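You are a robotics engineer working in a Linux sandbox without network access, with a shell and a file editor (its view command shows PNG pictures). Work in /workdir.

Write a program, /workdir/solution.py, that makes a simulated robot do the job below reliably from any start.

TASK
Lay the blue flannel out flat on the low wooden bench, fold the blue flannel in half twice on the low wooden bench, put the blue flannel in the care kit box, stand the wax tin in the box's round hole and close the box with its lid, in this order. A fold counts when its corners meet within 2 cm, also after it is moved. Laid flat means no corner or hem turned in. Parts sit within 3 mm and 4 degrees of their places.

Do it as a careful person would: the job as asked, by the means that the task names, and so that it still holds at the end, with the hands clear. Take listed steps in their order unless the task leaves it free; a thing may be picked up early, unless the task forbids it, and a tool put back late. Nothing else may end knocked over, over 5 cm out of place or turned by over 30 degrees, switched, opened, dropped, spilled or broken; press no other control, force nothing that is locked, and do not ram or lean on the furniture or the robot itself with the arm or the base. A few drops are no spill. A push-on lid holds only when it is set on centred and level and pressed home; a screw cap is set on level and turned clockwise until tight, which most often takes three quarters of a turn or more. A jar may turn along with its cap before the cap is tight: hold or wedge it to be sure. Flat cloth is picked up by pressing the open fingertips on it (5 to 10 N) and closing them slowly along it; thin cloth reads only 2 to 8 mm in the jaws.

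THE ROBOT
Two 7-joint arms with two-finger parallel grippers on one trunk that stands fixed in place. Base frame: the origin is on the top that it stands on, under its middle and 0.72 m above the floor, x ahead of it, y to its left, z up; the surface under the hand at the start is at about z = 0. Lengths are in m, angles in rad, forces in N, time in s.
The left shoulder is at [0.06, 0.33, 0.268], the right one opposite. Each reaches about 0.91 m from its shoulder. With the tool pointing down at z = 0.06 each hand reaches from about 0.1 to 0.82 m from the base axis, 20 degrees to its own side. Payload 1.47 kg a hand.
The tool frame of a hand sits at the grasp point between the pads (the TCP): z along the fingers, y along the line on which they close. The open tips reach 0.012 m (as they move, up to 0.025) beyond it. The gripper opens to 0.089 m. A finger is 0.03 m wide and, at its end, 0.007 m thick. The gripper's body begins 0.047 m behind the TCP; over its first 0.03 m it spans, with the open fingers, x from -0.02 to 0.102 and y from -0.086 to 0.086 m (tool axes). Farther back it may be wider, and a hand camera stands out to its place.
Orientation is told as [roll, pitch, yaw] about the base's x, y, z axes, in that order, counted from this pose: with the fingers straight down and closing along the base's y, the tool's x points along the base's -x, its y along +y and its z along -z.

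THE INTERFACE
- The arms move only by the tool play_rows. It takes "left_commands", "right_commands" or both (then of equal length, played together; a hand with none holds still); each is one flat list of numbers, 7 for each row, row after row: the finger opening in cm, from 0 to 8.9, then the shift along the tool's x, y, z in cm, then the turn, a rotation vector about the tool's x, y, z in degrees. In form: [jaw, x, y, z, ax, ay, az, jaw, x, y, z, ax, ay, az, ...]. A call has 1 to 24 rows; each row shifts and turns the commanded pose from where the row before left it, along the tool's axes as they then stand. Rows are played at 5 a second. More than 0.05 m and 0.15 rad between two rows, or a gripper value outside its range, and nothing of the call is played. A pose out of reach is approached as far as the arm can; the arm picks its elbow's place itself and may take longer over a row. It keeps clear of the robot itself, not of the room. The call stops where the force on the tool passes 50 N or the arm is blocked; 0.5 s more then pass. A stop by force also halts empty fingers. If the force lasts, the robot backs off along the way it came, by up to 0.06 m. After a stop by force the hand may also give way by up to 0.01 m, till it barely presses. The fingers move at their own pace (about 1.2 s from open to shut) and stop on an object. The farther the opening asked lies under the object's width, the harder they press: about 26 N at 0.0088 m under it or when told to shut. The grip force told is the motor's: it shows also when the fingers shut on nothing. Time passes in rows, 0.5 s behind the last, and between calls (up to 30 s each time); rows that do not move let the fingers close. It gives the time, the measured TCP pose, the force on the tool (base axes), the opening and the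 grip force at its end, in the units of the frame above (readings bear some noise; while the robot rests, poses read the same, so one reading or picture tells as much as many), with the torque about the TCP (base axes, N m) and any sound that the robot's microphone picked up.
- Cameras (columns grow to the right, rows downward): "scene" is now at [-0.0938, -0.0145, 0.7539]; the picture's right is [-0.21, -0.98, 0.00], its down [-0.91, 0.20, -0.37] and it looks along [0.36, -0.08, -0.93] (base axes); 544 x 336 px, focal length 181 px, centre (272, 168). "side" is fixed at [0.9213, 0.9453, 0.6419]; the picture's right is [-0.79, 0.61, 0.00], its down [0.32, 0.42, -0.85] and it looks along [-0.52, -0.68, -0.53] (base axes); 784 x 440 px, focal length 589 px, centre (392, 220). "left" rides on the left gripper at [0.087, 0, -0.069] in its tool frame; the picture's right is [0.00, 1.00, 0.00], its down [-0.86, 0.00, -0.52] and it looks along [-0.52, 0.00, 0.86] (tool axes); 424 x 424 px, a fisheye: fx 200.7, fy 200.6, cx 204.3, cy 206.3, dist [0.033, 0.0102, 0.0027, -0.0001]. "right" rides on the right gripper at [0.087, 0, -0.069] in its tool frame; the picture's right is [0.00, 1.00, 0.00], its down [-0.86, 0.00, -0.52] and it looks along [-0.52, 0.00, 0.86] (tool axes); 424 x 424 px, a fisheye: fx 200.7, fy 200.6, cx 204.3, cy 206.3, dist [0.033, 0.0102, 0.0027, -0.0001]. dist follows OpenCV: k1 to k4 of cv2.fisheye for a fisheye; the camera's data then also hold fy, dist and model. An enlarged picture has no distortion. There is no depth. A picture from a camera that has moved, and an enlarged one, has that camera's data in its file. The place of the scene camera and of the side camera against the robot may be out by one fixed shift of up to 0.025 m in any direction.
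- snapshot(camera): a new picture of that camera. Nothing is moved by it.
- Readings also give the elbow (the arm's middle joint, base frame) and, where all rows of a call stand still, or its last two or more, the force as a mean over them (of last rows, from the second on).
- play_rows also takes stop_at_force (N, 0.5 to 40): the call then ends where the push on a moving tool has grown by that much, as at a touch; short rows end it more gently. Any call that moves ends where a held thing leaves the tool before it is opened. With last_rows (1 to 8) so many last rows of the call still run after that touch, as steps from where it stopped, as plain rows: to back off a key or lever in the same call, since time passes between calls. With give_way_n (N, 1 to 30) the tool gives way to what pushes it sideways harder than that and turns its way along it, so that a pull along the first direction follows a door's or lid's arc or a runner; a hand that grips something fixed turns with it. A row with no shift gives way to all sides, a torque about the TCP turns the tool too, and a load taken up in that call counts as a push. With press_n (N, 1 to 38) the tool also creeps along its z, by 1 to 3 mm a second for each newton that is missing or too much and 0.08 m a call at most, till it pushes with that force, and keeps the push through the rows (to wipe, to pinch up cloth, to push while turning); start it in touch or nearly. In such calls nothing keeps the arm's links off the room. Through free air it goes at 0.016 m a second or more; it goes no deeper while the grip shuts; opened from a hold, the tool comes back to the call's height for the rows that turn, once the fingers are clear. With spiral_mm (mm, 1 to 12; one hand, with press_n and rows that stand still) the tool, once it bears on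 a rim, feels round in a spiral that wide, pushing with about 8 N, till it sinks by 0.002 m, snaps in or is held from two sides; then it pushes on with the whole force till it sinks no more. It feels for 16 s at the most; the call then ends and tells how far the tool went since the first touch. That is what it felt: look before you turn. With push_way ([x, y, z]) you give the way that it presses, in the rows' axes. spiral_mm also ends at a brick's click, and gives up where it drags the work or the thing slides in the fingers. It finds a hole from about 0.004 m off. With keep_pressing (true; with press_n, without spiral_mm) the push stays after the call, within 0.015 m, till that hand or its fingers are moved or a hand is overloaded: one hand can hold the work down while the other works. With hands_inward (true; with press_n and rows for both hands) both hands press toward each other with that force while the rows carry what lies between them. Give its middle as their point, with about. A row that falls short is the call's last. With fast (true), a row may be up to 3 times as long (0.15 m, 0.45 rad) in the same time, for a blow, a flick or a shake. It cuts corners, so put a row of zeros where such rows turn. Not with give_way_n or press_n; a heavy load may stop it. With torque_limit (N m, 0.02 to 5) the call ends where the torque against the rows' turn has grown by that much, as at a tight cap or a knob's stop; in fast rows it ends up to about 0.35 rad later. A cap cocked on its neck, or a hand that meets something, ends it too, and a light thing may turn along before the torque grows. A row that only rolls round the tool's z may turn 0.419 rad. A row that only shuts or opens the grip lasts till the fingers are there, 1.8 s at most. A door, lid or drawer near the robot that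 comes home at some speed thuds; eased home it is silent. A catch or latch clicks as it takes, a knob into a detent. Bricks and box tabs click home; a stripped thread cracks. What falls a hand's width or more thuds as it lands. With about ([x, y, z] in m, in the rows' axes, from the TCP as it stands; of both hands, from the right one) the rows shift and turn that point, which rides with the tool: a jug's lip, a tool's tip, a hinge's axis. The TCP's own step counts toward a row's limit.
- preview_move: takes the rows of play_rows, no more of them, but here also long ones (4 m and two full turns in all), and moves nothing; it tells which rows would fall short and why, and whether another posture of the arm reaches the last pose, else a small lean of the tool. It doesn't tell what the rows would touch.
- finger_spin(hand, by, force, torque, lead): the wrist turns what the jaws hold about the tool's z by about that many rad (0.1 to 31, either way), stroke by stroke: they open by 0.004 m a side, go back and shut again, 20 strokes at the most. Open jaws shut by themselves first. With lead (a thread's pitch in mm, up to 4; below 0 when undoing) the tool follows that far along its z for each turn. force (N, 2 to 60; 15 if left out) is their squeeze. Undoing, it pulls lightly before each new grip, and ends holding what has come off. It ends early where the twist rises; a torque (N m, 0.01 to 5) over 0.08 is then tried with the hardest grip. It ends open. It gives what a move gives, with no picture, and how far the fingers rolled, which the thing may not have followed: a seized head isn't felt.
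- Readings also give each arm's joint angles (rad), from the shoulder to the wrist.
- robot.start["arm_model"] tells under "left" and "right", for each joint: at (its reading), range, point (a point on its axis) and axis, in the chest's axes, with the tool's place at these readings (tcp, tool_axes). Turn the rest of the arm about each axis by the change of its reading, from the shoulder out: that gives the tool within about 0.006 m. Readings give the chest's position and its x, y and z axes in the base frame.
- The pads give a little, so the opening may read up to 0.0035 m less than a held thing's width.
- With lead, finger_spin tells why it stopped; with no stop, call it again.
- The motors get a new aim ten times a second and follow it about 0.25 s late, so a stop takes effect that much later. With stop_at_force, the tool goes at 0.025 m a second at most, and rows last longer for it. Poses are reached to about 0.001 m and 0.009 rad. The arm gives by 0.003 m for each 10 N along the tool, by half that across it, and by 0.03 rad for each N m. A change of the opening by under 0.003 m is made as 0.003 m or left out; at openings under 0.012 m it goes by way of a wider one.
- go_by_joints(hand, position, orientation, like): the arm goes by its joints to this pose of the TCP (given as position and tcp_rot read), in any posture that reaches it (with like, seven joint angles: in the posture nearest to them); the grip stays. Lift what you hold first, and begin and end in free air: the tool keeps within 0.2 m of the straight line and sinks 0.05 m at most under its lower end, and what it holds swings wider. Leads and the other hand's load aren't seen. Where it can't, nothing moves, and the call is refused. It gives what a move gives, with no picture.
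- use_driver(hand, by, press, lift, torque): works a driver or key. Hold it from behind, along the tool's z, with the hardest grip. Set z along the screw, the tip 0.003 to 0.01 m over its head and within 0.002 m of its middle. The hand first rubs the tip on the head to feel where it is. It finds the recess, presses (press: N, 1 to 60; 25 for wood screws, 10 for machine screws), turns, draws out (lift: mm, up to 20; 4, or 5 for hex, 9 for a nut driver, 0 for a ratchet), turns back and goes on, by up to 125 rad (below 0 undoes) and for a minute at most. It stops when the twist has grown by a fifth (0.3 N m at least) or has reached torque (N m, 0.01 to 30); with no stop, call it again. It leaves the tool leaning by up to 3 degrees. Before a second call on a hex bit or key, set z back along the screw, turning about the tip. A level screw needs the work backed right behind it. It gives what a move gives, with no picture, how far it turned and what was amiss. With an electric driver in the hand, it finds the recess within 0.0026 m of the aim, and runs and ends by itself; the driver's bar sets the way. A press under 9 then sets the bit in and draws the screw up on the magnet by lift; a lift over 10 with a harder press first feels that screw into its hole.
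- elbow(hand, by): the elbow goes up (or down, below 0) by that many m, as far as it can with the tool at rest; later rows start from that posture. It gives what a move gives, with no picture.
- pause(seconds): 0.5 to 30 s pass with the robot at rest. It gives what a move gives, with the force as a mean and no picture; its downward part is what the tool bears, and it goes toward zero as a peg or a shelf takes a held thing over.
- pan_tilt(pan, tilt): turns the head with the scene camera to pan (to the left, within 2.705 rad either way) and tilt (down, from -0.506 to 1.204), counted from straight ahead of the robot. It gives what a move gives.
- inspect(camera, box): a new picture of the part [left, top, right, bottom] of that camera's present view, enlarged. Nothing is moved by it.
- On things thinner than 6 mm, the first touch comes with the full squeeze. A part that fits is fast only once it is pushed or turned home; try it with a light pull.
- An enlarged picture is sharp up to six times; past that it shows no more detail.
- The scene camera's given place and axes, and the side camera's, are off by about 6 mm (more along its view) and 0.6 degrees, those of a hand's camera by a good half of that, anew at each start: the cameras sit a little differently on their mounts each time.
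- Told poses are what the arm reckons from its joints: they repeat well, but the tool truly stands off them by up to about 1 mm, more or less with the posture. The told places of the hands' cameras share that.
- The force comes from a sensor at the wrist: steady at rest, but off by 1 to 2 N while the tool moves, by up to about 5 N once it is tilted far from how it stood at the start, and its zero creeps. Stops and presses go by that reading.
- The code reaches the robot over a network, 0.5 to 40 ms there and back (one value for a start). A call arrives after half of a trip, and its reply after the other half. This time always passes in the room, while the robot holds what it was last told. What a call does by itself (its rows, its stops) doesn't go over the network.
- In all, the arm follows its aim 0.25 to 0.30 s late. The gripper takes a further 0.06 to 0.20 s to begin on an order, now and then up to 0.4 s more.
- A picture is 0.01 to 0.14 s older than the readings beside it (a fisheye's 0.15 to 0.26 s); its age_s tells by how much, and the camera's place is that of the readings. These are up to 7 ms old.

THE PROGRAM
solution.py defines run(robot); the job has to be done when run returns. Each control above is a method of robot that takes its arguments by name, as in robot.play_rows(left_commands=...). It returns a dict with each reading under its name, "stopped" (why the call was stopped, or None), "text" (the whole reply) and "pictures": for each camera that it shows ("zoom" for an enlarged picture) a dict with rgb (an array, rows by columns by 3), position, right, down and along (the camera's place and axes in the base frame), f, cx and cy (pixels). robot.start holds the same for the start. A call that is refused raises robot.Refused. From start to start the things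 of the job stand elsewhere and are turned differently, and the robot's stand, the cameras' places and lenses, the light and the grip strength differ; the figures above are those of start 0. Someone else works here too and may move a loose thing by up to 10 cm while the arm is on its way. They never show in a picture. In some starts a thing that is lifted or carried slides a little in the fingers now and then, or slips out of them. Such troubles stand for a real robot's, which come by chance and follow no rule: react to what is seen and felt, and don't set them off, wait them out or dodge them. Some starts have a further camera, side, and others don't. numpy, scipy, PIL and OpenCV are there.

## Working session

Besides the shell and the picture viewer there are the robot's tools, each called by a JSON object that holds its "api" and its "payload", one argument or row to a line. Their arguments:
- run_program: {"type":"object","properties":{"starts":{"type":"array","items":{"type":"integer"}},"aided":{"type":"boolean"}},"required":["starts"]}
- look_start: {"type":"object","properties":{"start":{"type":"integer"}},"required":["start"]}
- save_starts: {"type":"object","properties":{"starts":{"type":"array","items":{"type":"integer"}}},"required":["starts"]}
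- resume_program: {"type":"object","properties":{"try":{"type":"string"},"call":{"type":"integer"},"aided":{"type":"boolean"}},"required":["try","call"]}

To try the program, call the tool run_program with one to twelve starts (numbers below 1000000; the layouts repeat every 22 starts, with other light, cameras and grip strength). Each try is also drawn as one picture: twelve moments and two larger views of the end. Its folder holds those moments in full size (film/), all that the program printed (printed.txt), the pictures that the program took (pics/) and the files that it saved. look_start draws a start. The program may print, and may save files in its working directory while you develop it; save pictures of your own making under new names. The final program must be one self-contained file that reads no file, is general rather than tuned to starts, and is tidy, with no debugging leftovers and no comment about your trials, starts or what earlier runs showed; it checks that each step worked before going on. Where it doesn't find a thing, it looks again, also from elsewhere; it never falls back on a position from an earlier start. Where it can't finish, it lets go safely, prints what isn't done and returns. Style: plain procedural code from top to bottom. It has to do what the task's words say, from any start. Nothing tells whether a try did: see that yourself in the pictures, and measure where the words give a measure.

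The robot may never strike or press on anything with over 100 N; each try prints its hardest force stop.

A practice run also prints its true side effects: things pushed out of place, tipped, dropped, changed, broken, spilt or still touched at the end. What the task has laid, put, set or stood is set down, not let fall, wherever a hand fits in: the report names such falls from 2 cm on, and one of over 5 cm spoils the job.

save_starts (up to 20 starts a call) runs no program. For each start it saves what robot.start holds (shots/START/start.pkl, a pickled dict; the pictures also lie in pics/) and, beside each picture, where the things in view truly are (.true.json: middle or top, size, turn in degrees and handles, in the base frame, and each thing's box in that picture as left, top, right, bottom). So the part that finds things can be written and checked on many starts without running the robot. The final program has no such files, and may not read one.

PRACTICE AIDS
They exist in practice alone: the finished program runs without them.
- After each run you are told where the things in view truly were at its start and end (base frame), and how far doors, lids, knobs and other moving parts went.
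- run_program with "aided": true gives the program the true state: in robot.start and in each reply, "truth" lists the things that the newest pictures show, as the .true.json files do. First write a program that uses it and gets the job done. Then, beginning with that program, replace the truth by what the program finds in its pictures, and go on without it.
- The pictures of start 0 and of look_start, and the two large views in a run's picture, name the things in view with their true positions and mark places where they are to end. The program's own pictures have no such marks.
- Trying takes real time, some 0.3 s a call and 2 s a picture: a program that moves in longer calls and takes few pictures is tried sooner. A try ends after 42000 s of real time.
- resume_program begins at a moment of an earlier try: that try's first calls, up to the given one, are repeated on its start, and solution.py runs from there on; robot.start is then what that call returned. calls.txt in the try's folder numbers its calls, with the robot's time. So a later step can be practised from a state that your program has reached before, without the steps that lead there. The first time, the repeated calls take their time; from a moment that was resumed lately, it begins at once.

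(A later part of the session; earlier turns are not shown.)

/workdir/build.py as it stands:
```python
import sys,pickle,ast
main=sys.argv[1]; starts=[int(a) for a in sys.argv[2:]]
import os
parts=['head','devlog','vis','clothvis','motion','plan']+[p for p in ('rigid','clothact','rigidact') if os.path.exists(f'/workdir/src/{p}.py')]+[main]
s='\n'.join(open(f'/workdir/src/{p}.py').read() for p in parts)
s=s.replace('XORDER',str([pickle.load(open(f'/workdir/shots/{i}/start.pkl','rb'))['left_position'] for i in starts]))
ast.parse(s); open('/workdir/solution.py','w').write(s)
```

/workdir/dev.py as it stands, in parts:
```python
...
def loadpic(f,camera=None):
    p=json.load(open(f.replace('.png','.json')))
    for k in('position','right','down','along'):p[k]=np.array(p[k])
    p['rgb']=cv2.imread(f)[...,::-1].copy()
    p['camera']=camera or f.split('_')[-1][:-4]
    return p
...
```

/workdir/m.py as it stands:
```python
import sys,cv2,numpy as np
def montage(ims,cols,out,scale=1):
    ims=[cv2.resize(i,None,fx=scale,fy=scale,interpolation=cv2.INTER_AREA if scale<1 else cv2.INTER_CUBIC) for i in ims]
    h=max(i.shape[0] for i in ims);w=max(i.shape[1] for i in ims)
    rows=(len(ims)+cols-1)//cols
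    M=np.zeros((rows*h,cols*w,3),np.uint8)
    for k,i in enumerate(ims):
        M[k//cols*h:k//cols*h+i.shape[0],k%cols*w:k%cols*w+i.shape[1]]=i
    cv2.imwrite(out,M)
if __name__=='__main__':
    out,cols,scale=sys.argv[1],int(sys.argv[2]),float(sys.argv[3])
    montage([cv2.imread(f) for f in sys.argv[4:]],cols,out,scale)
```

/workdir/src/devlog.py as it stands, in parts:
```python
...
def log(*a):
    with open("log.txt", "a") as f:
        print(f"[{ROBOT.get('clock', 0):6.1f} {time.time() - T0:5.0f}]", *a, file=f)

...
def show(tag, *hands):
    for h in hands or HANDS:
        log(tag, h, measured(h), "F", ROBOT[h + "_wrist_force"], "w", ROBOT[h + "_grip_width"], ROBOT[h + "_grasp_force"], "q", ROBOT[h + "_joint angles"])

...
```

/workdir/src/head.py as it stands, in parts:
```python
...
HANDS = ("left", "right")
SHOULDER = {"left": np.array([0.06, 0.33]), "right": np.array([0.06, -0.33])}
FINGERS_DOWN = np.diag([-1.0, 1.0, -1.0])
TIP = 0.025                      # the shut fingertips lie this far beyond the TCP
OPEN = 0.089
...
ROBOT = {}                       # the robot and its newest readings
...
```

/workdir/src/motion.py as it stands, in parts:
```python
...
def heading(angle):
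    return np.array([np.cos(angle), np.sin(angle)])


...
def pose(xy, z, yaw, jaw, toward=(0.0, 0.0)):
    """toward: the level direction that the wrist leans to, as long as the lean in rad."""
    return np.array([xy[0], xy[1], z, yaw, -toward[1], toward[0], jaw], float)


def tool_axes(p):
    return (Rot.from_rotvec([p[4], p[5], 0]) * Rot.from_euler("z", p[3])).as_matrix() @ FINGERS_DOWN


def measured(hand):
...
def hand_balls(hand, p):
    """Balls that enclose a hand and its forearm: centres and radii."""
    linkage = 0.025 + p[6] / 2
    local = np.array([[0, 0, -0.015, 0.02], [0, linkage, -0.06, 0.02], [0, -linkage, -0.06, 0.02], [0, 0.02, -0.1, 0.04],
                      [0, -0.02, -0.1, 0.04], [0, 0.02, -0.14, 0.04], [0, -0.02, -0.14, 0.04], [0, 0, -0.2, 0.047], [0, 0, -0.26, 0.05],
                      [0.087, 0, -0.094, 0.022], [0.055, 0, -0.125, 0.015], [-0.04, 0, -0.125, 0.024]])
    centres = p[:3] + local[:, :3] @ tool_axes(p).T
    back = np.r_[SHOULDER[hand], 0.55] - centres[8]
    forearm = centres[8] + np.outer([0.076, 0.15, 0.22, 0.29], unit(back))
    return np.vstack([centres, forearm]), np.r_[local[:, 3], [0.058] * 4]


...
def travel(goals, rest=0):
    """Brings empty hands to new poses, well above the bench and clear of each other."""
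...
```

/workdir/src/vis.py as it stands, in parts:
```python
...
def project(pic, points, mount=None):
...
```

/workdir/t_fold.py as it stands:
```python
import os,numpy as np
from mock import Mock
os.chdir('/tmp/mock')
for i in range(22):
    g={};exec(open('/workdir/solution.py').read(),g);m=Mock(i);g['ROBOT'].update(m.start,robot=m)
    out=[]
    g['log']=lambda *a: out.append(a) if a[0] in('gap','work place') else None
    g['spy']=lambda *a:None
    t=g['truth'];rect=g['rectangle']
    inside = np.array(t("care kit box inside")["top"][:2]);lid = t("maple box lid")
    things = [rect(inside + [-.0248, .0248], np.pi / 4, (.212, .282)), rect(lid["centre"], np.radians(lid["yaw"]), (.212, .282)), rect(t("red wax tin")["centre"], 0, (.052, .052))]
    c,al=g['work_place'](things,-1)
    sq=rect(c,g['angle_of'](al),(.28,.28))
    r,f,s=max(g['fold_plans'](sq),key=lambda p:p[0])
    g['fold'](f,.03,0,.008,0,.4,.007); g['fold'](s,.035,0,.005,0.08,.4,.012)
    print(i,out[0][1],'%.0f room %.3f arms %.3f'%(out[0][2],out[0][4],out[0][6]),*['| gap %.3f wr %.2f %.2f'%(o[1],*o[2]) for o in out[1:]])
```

```bash
cd /workdir; python3 - <<'E'
exec(open('/workdir/dev.py').read())
p=loadpic('runs/003_start4/pics/042_side.png')
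S=5
im=cv2.resize(p['rgb'][0:130,270:540,::-1],None,fx=S,fy=S,interpolation=cv2.INTER_CUBIC)
for h,tcp,r in (('left',[0.3595,0.2086,0.3596],[-0.068,0.056,-1.569]),('right',[0.3621,-0.0094,0.3586],[-0.108,0.061,1.58])):
    A=Rot.from_euler('xyz',r).as_matrix()@FINGERS_DOWN; tip=np.array(tcp)+.025*A[:,2]
    def px(l): return tuple(((project(p,tip+A@np.array(l))-[270,0]+.5)*S).astype(int))
    for z in (0,-.05,-.1,-.125,-.15,-.2):
        for x in (-.08,-.06,-.04,-.02,0,.02,.04,.06,.08,.1): cv2.circle(im,px([x,0,z]),2,(0,0,255) if x else (0,255,0),-1)
cv2.imwrite('v/a.png',im)
E
```

```text
(no output)
```

View /workdir/v/a.png

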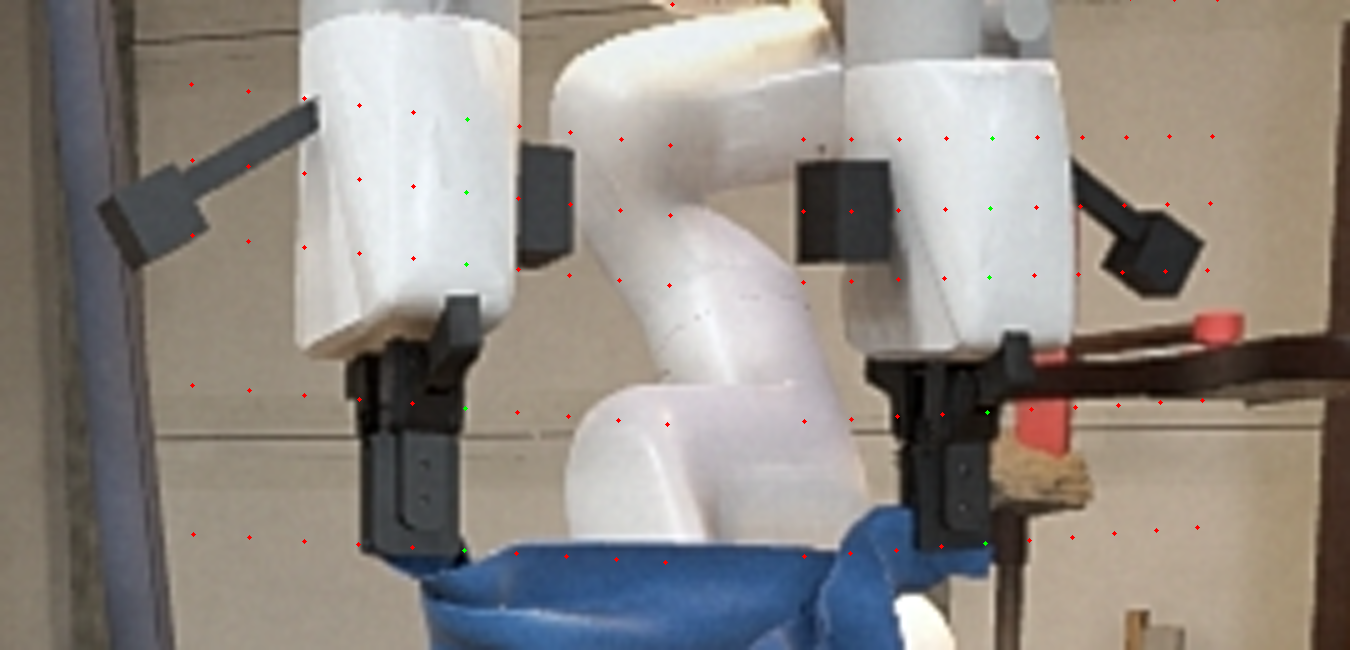

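```bash
cd /workdir; python3 - <<'E'
s=open('src/motion.py').read()
s=s.replace("[0.087, 0, -0.094, 0.022], [0.055, 0, -0.125, 0.015], [-0.04, 0, -0.125, 0.024]","[0.094, 0, -0.11, 0.025], [0.06, 0, -0.135, 0.015], [-0.036, 0, -0.125, 0.023]")
open('src/motion.py','w').write(s)
E
python3 build.py e3 0 1 2 3 4 5 7 8 10 11 12 13; python3 t_fold.py
```

```text
0 [0.33 0.12] 38 room 0.053 arms 0.032 | gap 0.116 wr 2.13 0.33 | gap 0.012 wr -0.01 1.48
1 [0.38 0.17] 38 room 0.031 arms 0.017 | gap 0.095 wr 2.26 0.31 | gap 0.012 wr 0.20 1.49Traceback (most recent call last):
  File "/workdir/t_fold.py", line 15, in <module>
    g['fold'](f,.03,0,.008,0,.4,.007); g['fold'](s,.035,0,.005,0.08,.4,.012)
                                       ~~~~~~~~~^^^^^^^^^^^^^^^^^^^^^^^^^^^^
  File "<string>", line 682, in fold
TypeError: 'NoneType' object is not subscriptable
```

```bash
cd /workdir; cat > src/e4.py <<'E'

def preview(hand, track):
    track = [measured(hand)] + list(track)
    axes = [tool_axes(p) for p in track]
    tcp = [p[:3] - TIP * a[:, 2] for p, a in zip(track, axes)]
    rows = [[3, *(axes[k].T @ (tcp[k + 1] - tcp[k]) * 100), *Rot.from_matrix(axes[k].T @ axes[k + 1]).as_rotvec(degrees=True)] for k in range(len(track) - 1)]
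    return ROBOT["robot"].preview_move(**{hand + "_commands": np.round(rows, 3).ravel().tolist()})

def run(robot):
    ROBOT.update(robot.start, robot=robot)
    for hand in HANDS:
        other = "right" if hand == "left" else "left"
        travel({hand: pose(SHOULDER[hand] + 0.4 * heading(-0.3 if hand == "left" else 0.5), 0.15, -3.1, OPEN), other: pose(SHOULDER[other] + 0.3 * heading(0.8 if other == "left" else -0.8), 0.2, -2.5, OPEN)})
        show("at", hand)
        for r in (0.23, 0.3, 0.4, 0.5, 0.6, 0.68):
            az = -0.6 if hand == "left" else 0.9
            xy = SHOULDER[hand] + r * heading(az)
            for rels in (np.r_[-3.1, -1.9, np.arange(-0.7, 1.25, 0.1)], np.r_[-3.1, -4.4, -6.283 - np.arange(-0.7, 1.25, 0.1)]):
                rep = preview(hand, [pose(xy, 0.005, az + rel, 0.03) for rel in rels])
                log(hand, r, rels[-1], {k: v for k, v in rep.items() if k not in ("text", "pictures")} if r == 0.23 else "", rep["text"][:260].replace("\n", " | "))
E
python3 build.py e4
```

```text
(no output)
```

{"api": "run_program", "payload": {
  "starts": [2]
}}

```text
start 2: the program ran to its end; ended at 6 s after 26 calls; force stops 0; side effects: none; picture: runs/005_start2/film.png
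truly, at the start (base frame, m): blue flannel middle [0.432, 0.044, 0.019], its own corners [[0.438, -0.043, 0.002], [0.503, 0.033, 0.002], [0.438, 0.136, 0.011], [0.352, -0.022, 0.003]], 28% lying open; low wooden bench top [0.297, 0.17, 0.0], turned 45.0 degrees; care kit box inside top [0.711, 0.23, 0.005], turned 45.0 degrees; red wax tin middle [0.129, -0.005, 0.016], turned 31.0 degrees; maple box lid middle [0.242, -0.192, 0.018], turned -38.0 degrees; care kit box middle [0.686, 0.254, 0.022], turned 45.0 degrees
truly, at the end (base frame, m): blue flannel middle [0.432, 0.044, 0.019], its own corners [[0.438, -0.043, 0.002], [0.503, 0.033, 0.002], [0.438, 0.136, 0.011], [0.352, -0.022, 0.003]], 28% lying open; low wooden bench top [0.297, 0.17, 0.0], turned 45.0 degrees; care kit box inside top [0.711, 0.23, 0.005], turned 45.0 degrees; red wax tin middle [0.129, -0.005, 0.016], turned 31.0 degrees; maple box lid middle [0.242, -0.192, 0.018], turned -38.0 degrees
```

```bash
cd /workdir; ls runs/*start2/; cut -c16-330 runs/*start2/log.txt
```

```text
calls.txt
film
film.png
log.txt
pics
printed.txt
solution.py
at left [ 0.442   0.2131  0.1506 -3.103  -0.0018 -0.0041  0.089 ] F [-0.1, -0.1, 0.4] w 0.0889 0.1 q [-0.136, -0.187, 0.421, 2.384, 0.096, 0.927, 0.258]
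left 0.23 1.1999999999999995 {'stopped': None, 'left hand would fall short': "row 14, 15, 16, 17, 18, 19, 20, 21, 22 (row 14: the arm would meet the robot's body; short by 0.0 m and 0.122 rad; another posture of the arm reaches the last pose)"} left hand would fall short: row 14, 15, 16, 17, 18, 19, 20, 21, 22 (ro
left 0.23 -7.483 {'stopped': None, 'left hand would fall short': 'row 19, 20, 21, 22 (row 19: joint 7 at its end (1 is at the shoulder); short by 0.001 m and 0.052 rad; another posture of the arm reaches the last pose)'} left hand would fall short: row 19, 20, 21, 22 (row 19: joint 7 at its end (1 is at the should
left 0.3 1.1999999999999995  left hand would fall short: row 20, 21, 22 (row 20: the arm would meet the robot's body; short by 0.0 m and 0.14 rad; another posture of the arm reaches the last pose)
left 0.3 -7.483  left hand would fall short: row 20, 21, 22 (row 20: joint 7 at its end (1 is at the shoulder); short by 0.0 m and 0.122 rad; another posture of the arm reaches the last pose)
left 0.4 1.1999999999999995  left hand would fall short: row 19, 20, 21, 22 (row 19: the arm would meet the robot's body; short by 0.0 m and 0.122 rad; another posture of the arm reaches the last pose)
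left 0.4 -7.483  left hand would fall short: row 19, 20, 21, 22 (row 19: joint 7 at its end (1 is at the shoulder); short by 0.0 m and 0.07 rad; another posture of the arm reaches the last pose)
left 0.5 1.1999999999999995  left hand would fall short: row 18, 19, 20, 21, 22 (row 18: joint 7 at its end (1 is at the shoulder); short by 0.0 m and 0.07 rad; another posture of the arm reaches the last pose)
left 0.5 -7.483  left hand would fall short: row 18, 19, 20, 21, 22 (row 18: joint 7 at its end (1 is at the shoulder); short by 0.001 m and 0.052 rad; another posture of the arm reaches the last pose)
left 0.6 1.1999999999999995  left hand would fall short: row 17, 18, 19, 20, 21, 22 (row 17: joint 7 at its end (1 is at the shoulder); short by 0.0 m and 0.122 rad; another posture of the arm reaches the last pose)
left 0.6 -7.483  left hand would fall short: row 17, 18, 19, 20, 21, 22 (row 17: joint 7 at its end (1 is at the shoulder); short by 0.001 m and 0.105 rad; another posture of the arm reaches the last pose)
left 0.68 1.1999999999999995  left hand would fall short: row 15, 16, 17, 18, 19, 20, 21, 22 (row 15: joint 7 at its end (1 is at the shoulder); short by 0.0 m and 0.105 rad; another posture of the arm reaches the last pose)
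left 0.68 -7.483  left hand would fall short: row 15, 16, 17, 18, 19, 20, 21, 22 (row 15: joint 7 at its end (1 is at the shoulder); short by 0.0 m and 0.105 rad; another posture of the arm reaches the last pose)
at right [ 0.4104 -0.1395  0.1511 -3.1     0.002   0.0001  0.089 ] F [-0.1, 0.1, -0.3] w 0.0889 0.1 q [0.037, -0.19, 0.449, 2.382, 0.105, 0.932, 0.372]
right 0.23 1.1999999999999995 {'stopped': None, 'right hand would fall short': 'row 19, 20, 21, 22 (row 19: joint 7 at its end (1 is at the shoulder); short by 0.0 m and 0.07 rad; another posture of the arm reaches the last pose)'} right hand would fall short: row 19, 20, 21, 22 (row 19: joint 7 at its end (1 is a
right 0.23 -7.483 {'stopped': None, 'right hand would fall short': "row 13, 14, 15, 16, 17, 18, 19, 20, 21, 22 (row 13: the arm would meet the robot's body; short by 0.0 m and 0.052 rad; another posture of the arm reaches the last pose)"} right hand would fall short: row 13, 14, 15, 16, 17, 18, 19, 20, 21, 22 (row
right 0.3 1.1999999999999995  right hand would fall short: row 20, 21, 22 (row 20: joint 7 at its end (1 is at the shoulder); short by 0.0 m and 0.122 rad; another posture of the arm reaches the last pose)
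right 0.3 -7.483  right hand would fall short: row 20, 21, 22 (row 20: joint 7 at its end (1 is at the shoulder); short by 0.0 m and 0.122 rad; another posture of the arm reaches the last pose)
right 0.4 1.1999999999999995  right hand would fall short: row 19, 20, 21, 22 (row 19: joint 7 at its end (1 is at the shoulder); short by 0.0 m and 0.07 rad; another posture of the arm reaches the last pose)
right 0.4 -7.483  right hand would fall short: row 19, 20, 21, 22 (row 19: the arm would meet the robot's body; short by 0.0 m and 0.122 rad; another posture of the arm reaches the last pose)
right 0.5 1.1999999999999995  right hand would fall short: row 18, 19, 20, 21, 22 (row 18: joint 7 at its end (1 is at the shoulder); short by 0.0 m and 0.07 rad; another posture of the arm reaches the last pose)
right 0.5 -7.483  right hand would fall short: row 18, 19, 20, 21, 22 (row 18: the arm would meet the robot's body; short by 0.0 m and 0.14 rad; another posture of the arm reaches the last pose)
right 0.6 1.1999999999999995  right hand would fall short: row 17, 18, 19, 20, 21, 22 (row 17: joint 7 at its end (1 is at the shoulder); short by 0.0 m and 0.122 rad; another posture of the arm reaches the last pose)
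right 0.6 -7.483  right hand would fall short: row 17, 18, 19, 20, 21, 22 (row 17: joint 7 at its end (1 is at the shoulder); short by 0.0 m and 0.122 rad; another posture of the arm reaches the last pose)
right 0.68 1.1999999999999995  right hand would fall short: row 15, 16, 17, 18, 19, 20, 21, 22 (row 15: joint 7 at its end (1 is at the shoulder); short by 0.0 m and 0.105 rad; another posture of the arm reaches the last pose)
right 0.68 -7.483  right hand would fall short: row 15, 16, 17, 18, 19, 20, 21, 22 (row 15: joint 7 at its end (1 is at the shoulder); short by 0.0 m and 0.105 rad; another posture of the arm reaches the last pose)
```

```bash
cd /workdir && ls && wc -l src/*.py && cat src/head.py src/motion.py
```

```text
build.py
dev.py
geo.py
m.py
mock.py
pics
runs
shots
solution.py
src
start0
t_fold.py
tools_ov.py
v
   90 src/base.py
  112 src/clothact.py
  125 src/clothvis.py
   39 src/devlog.py
   45 src/e1.py
   30 src/e2.py
  108 src/e3.py
   20 src/e4.py
   22 src/head.py
  205 src/motion.py
   59 src/plan.py
  125 src/vis.py
  980 total
from itertools import combinations, product

import cv2
import numpy as np
from scipy.ndimage import gaussian_filter1d, map_coordinates, maximum_filter1d
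from scipy.optimize import least_squares
from scipy.spatial.transform import Rotation as Rot

HALF_PX = 0.5
HANDS = ("left", "right")
SHOULDER = {"left": np.array([0.06, 0.33]), "right": np.array([0.06, -0.33])}
FINGERS_DOWN = np.diag([-1.0, 1.0, -1.0])
TIP = 0.025                      # the shut fingertips lie this far beyond the TCP
OPEN = 0.089
SIDE = 0.28                      # of the square flannel

ROBOT = {}                       # the robot and its newest readings
JAW = {"left": OPEN, "right": OPEN}


class Trouble(Exception):
    """A step that could not be finished."""

# ---------------------------------------------------------------- moving
# A pose is [x, y, z, yaw, lean x, lean y, opening]: the place of the shut fingertips, the unwrapped turn about the
# vertical, a lean as a level rotation vector, and the finger opening.

def call(name, **arguments):
    reply = getattr(ROBOT["robot"], name)(**arguments)
    ROBOT.update(reply)
    return reply


def heading(angle):
    return np.array([np.cos(angle), np.sin(angle)])


def angle_of(v):
    return np.arctan2(v[..., 1], v[..., 0])


def wrap(angle, period=2 * np.pi):
    return (angle + period / 2) % period - period / 2


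def left_of(v):
    return np.stack([-v[..., 1], v[..., 0]], -1)


def pose(xy, z, yaw, jaw, toward=(0.0, 0.0)):
    """toward: the level direction that the wrist leans to, as long as the lean in rad."""
    return np.array([xy[0], xy[1], z, yaw, -toward[1], toward[0], jaw], float)


def tool_axes(p):
    return (Rot.from_rotvec([p[4], p[5], 0]) * Rot.from_euler("z", p[3])).as_matrix() @ FINGERS_DOWN


def measured(hand):
    axes = Rot.from_euler("xyz", ROBOT[hand + "_tcp_rot"]).as_matrix() @ FINGERS_DOWN
    tip = np.array(ROBOT[hand + "_position"]) + TIP * axes[:, 2]
    lean = np.cross([0, 0, 1.0], -axes[:, 2])
    lean = unit(lean) * np.arctan2(np.linalg.norm(lean), -axes[2, 2])
    upright = Rot.from_rotvec(-lean).as_matrix() @ axes @ FINGERS_DOWN
    wrist = ROBOT[hand + "_joint angles"][6] * (1 if hand == "left" else -1)
    about = angle_of(tip[:2] - SHOULDER[hand]) - np.pi + wrist
    return np.r_[tip, about + wrap(angle_of(upright[:2, 0]) - about), lean[:2], JAW[hand]]


def changed(p, xy=None, z=None, yaw=None, jaw=None, toward=None):
    return pose(p[:2] if xy is None else xy, p[2] if z is None else z, p[3] if yaw is None else yaw,
                p[6] if jaw is None else jaw, (p[5], -p[4]) if toward is None else toward)


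def play(tracks, **options):
    """Plays rows of poses, one list for each hand that moves."""
    rows = {}
    for hand, track in tracks.items():
        track = [measured(hand)] + list(track)
        axes = [tool_axes(p) for p in track]
        tcp = [p[:3] - TIP * a[:, 2] for p, a in zip(track, axes)]
        rows[hand] = [[np.clip(track[k + 1][6], 0, OPEN) * 100, *(axes[k].T @ (tcp[k + 1] - tcp[k]) * 100),
                       *Rot.from_matrix(axes[k].T @ axes[k + 1]).as_rotvec(degrees=True)] for k in range(len(track) - 1)]
    for first in range(0, len(rows[hand]), 24):
        part = {hand: np.round(r[first:first + 24], 4) for hand, r in rows.items()}
        reply = call("play_rows", **{hand + "_commands": r.ravel().tolist() for hand, r in part.items()}, **options)
        JAW.update({hand: r[-1, 0] / 100 for hand, r in part.items()})
        if reply["stopped"]:
            log("stopped", reply["stopped"])
            return reply["stopped"]
    return None


def move(paths, step=0.04, turn=0.13, jaw_step=1.0, rest=0, **options):
    """Moves one hand or both through the given poses in straight lines; tells why it was stopped, if it was."""
    paths = {hand: np.vstack([measured(hand), path]) for hand, path in paths.items()}
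    tracks = {hand: [] for hand in paths}
    steps = np.broadcast_to(step, len(next(iter(paths.values()))) - 1)
    for k, length in enumerate(steps):
        count = 1
        for path in paths.values():
            d = path[k + 1] - path[k]
            count = max(count, np.linalg.norm(d[:3]) / length, np.linalg.norm(d[3:6]) / turn, abs(d[6]) / jaw_step)
        count = int(np.ceil(count - 1e-6))
        for hand, path in paths.items():
            tracks[hand] += list(np.linspace(path[k], path[k + 1], count + 1)[1:])
    return play({hand: track + track[-1:] * rest for hand, track in tracks.items()}, **options)


def segment_gap(a, b, c, d):
    """Distance between the segments ab and cd; below zero where they cross."""
    def to_segment(p, s, t):
        along = np.clip(((p - s) * (t - s)).sum(-1) / (((t - s) ** 2).sum(-1) + 1e-12), 0, 1)
        return np.linalg.norm(p - s - along[..., None] * (t - s), axis=-1)
    gap = np.minimum(np.minimum(to_segment(a, c, d), to_segment(b, c, d)), np.minimum(to_segment(c, a, b), to_segment(d, a, b)))
    crossing = (cross(b - a, c - a) * cross(b - a, d - a) < 0) & (cross(d - c, a - c) * cross(d - c, b - c) < 0)
    return np.where(crossing, -gap, gap)


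def reach_room(hand, xy):
    """How far inside its upright working range a hand is at this place."""
    other = SHOULDER["right" if hand == "left" else "left"]
    out = np.linalg.norm(xy - SHOULDER[hand], axis=-1)
    return np.minimum(np.minimum(0.71 - out, out - 0.22), np.minimum(np.linalg.norm(xy - other, axis=-1), np.linalg.norm(xy, axis=-1)) - 0.16)


def pair_room(left, right):
    apart = segment_gap(SHOULDER["left"], left, SHOULDER["right"], right) - 0.10
    return np.minimum(np.minimum(reach_room("left", left), reach_room("right", right)), apart)


def hand_balls(hand, p):
    """Balls that enclose a hand and its forearm: centres and radii."""
    linkage = 0.025 + p[6] / 2
    local = np.array([[0, 0, -0.015, 0.02], [0, linkage, -0.06, 0.02], [0, -linkage, -0.06, 0.02], [0, 0.02, -0.1, 0.04],
                      [0, -0.02, -0.1, 0.04], [0, 0.02, -0.14, 0.04], [0, -0.02, -0.14, 0.04], [0, 0, -0.2, 0.047], [0, 0, -0.26, 0.05],
                      [0.094, 0, -0.11, 0.025], [0.06, 0, -0.135, 0.015], [-0.036, 0, -0.125, 0.023]])
    centres = p[:3] + local[:, :3] @ tool_axes(p).T
    back = np.r_[SHOULDER[hand], 0.55] - centres[8]
    forearm = centres[8] + np.outer([0.076, 0.15, 0.22, 0.29], unit(back))
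    return np.vstack([centres, forearm]), np.r_[local[:, 3], [0.058] * 4]


def hands_gap(left, right):
    (a, ra), (b, rb) = hand_balls("left", left), hand_balls("right", right)
    return (np.linalg.norm(a[:, None] - b[None], axis=-1) - ra[:, None] - rb[None]).min()


def way_gap(left, right):
    """The least gap between the hands along two paths that are followed together."""
    return min(hands_gap(a, b) for k in range(len(left) - 1)
               for a, b in zip(np.linspace(left[k], left[k + 1], 9), np.linspace(right[k], right[k + 1], 9)))


def wrist_room(hand, path):
    """How far the wrist stays from the ends of its turn along a path."""
    path = np.atleast_2d(path)
    turn = path[:, 3] - angle_of(path[:, :2] - SHOULDER[hand])
    return min(0.1 - turn.max(), turn.min() + 6.35)


def turned(path, by):
    return np.asarray(path) + [0, 0, 0, by, 0, 0, 0]


def best_turn(hand, path, period=np.pi):
    """The path with the hand turned by whole periods so that the wrist has room and least to turn."""
    now = measured(hand)[3]
    choices = [turned(path, k * period) for k in range(-8, 9)]
    return min(choices, key=lambda c: abs(np.atleast_2d(c)[0, 3] - now) - 30 * min(wrist_room(hand, c) - 0.15, 0))


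def best_turns(paths):
    """As best_turn for two hands, which also have to keep clear of each other; None where they can't."""
    choices = {hand: [c for c in (turned(paths[hand], k * np.pi) for k in range(-5, 6)) if wrist_room(hand, c) > -0.15] for hand in HANDS}
    best, least = None, np.inf
    for left, right in product(choices["left"], choices["right"]):
        gap = way_gap(left, right)
        cost = -300 * min(gap - 0.025, 0) + sum(abs(c[0, 3] - measured(hand)[3]) - 15 * min(wrist_room(hand, c) - 0.2, 0)
                                                for hand, c in zip(HANDS, (left, right)))
        if gap > 0.004 and cost < least:
            best, least = {"left": left, "right": right}, cost
    return best


def parked(hand, now):
    out = heading(0.25 if hand == "right" else 0.1)
    return pose(SHOULDER[hand] + 0.3 * out, 0.2, np.clip(now[3], -5.9, -0.2), now[6])


def travel(goals, rest=0):
    """Brings empty hands to new poses, well above the bench and clear of each other."""
    now = {hand: measured(hand) for hand in HANDS}
    goal = {hand: np.asarray(goals.get(hand, now[hand])) for hand in HANDS}
    aside = {hand: parked(hand, now[hand]) for hand in HANDS}
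    ready = {hand: changed(aside[hand], yaw=np.clip(goal[hand][3], -5.9, -0.2)) for hand in HANDS}
    routes = [([goal["left"]], [goal["right"]]),
              ([goal["left"], goal["left"]], [changed(goal["right"], xy=ready["right"][:2], z=0.2), goal["right"]]),
              ([now["left"], goal["left"], goal["left"]], [aside["right"], ready["right"], goal["right"]]),
              ([aside["left"], ready["left"], goal["left"], goal["left"]], [aside["right"], ready["right"], ready["right"], goal["right"]])]
    ends = min(hands_gap(now["left"], now["right"]), hands_gap(goal["left"], goal["right"]))
    left, right = max(routes, key=lambda r: min(way_gap([now["left"]] + r[0], [now["right"]] + r[1]), 0.03, ends - 0.002))
    paths = {hand: path for hand, path in zip(HANDS, (left, right)) if np.abs(np.array(path) - now[hand]).max() > 1e-6}
    if paths and move(paths, step=0.07, turn=0.35, rest=rest, fast=True):
        raise Trouble("a hand was stopped on its way: " + ROBOT["stopped"])


def picture(camera, box=None):
    reply = call("snapshot", camera=camera) if box is None else call("inspect", camera=camera, box=[int(v) for v in box])
    pic = dict(reply["pictures"][camera if box is None else "zoom"], camera=camera)
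    note_picture(pic)
    return pic


def look_pose(xy, height, yaw, ahead=None, aside=0.0, jaw=OPEN):
    """The pose that holds the hand's camera at this height with the place that far ahead of it and to its left."""
    ahead = 0.13 * height if ahead is None else ahead
    return pose(xy + (0.087 - ahead) * heading(yaw) - aside * left_of(heading(yaw)), height - 0.094, yaw, jaw)


def look_down(xy, height, yaw=None, **offsets):
    """A picture from the left hand above a place, with the right hand out of the way."""
    xy = np.asarray(xy, float)[:2]
    toward = angle_of(xy - SHOULDER["left"])
    yaw = np.clip(measured("left")[3] if yaw is None else yaw, toward - 5.8, toward - 0.45)
    travel({"left": look_pose(xy, height, yaw, **offsets), "right": parked("right", measured("right"))}, rest=2)
    return picture("left")
```

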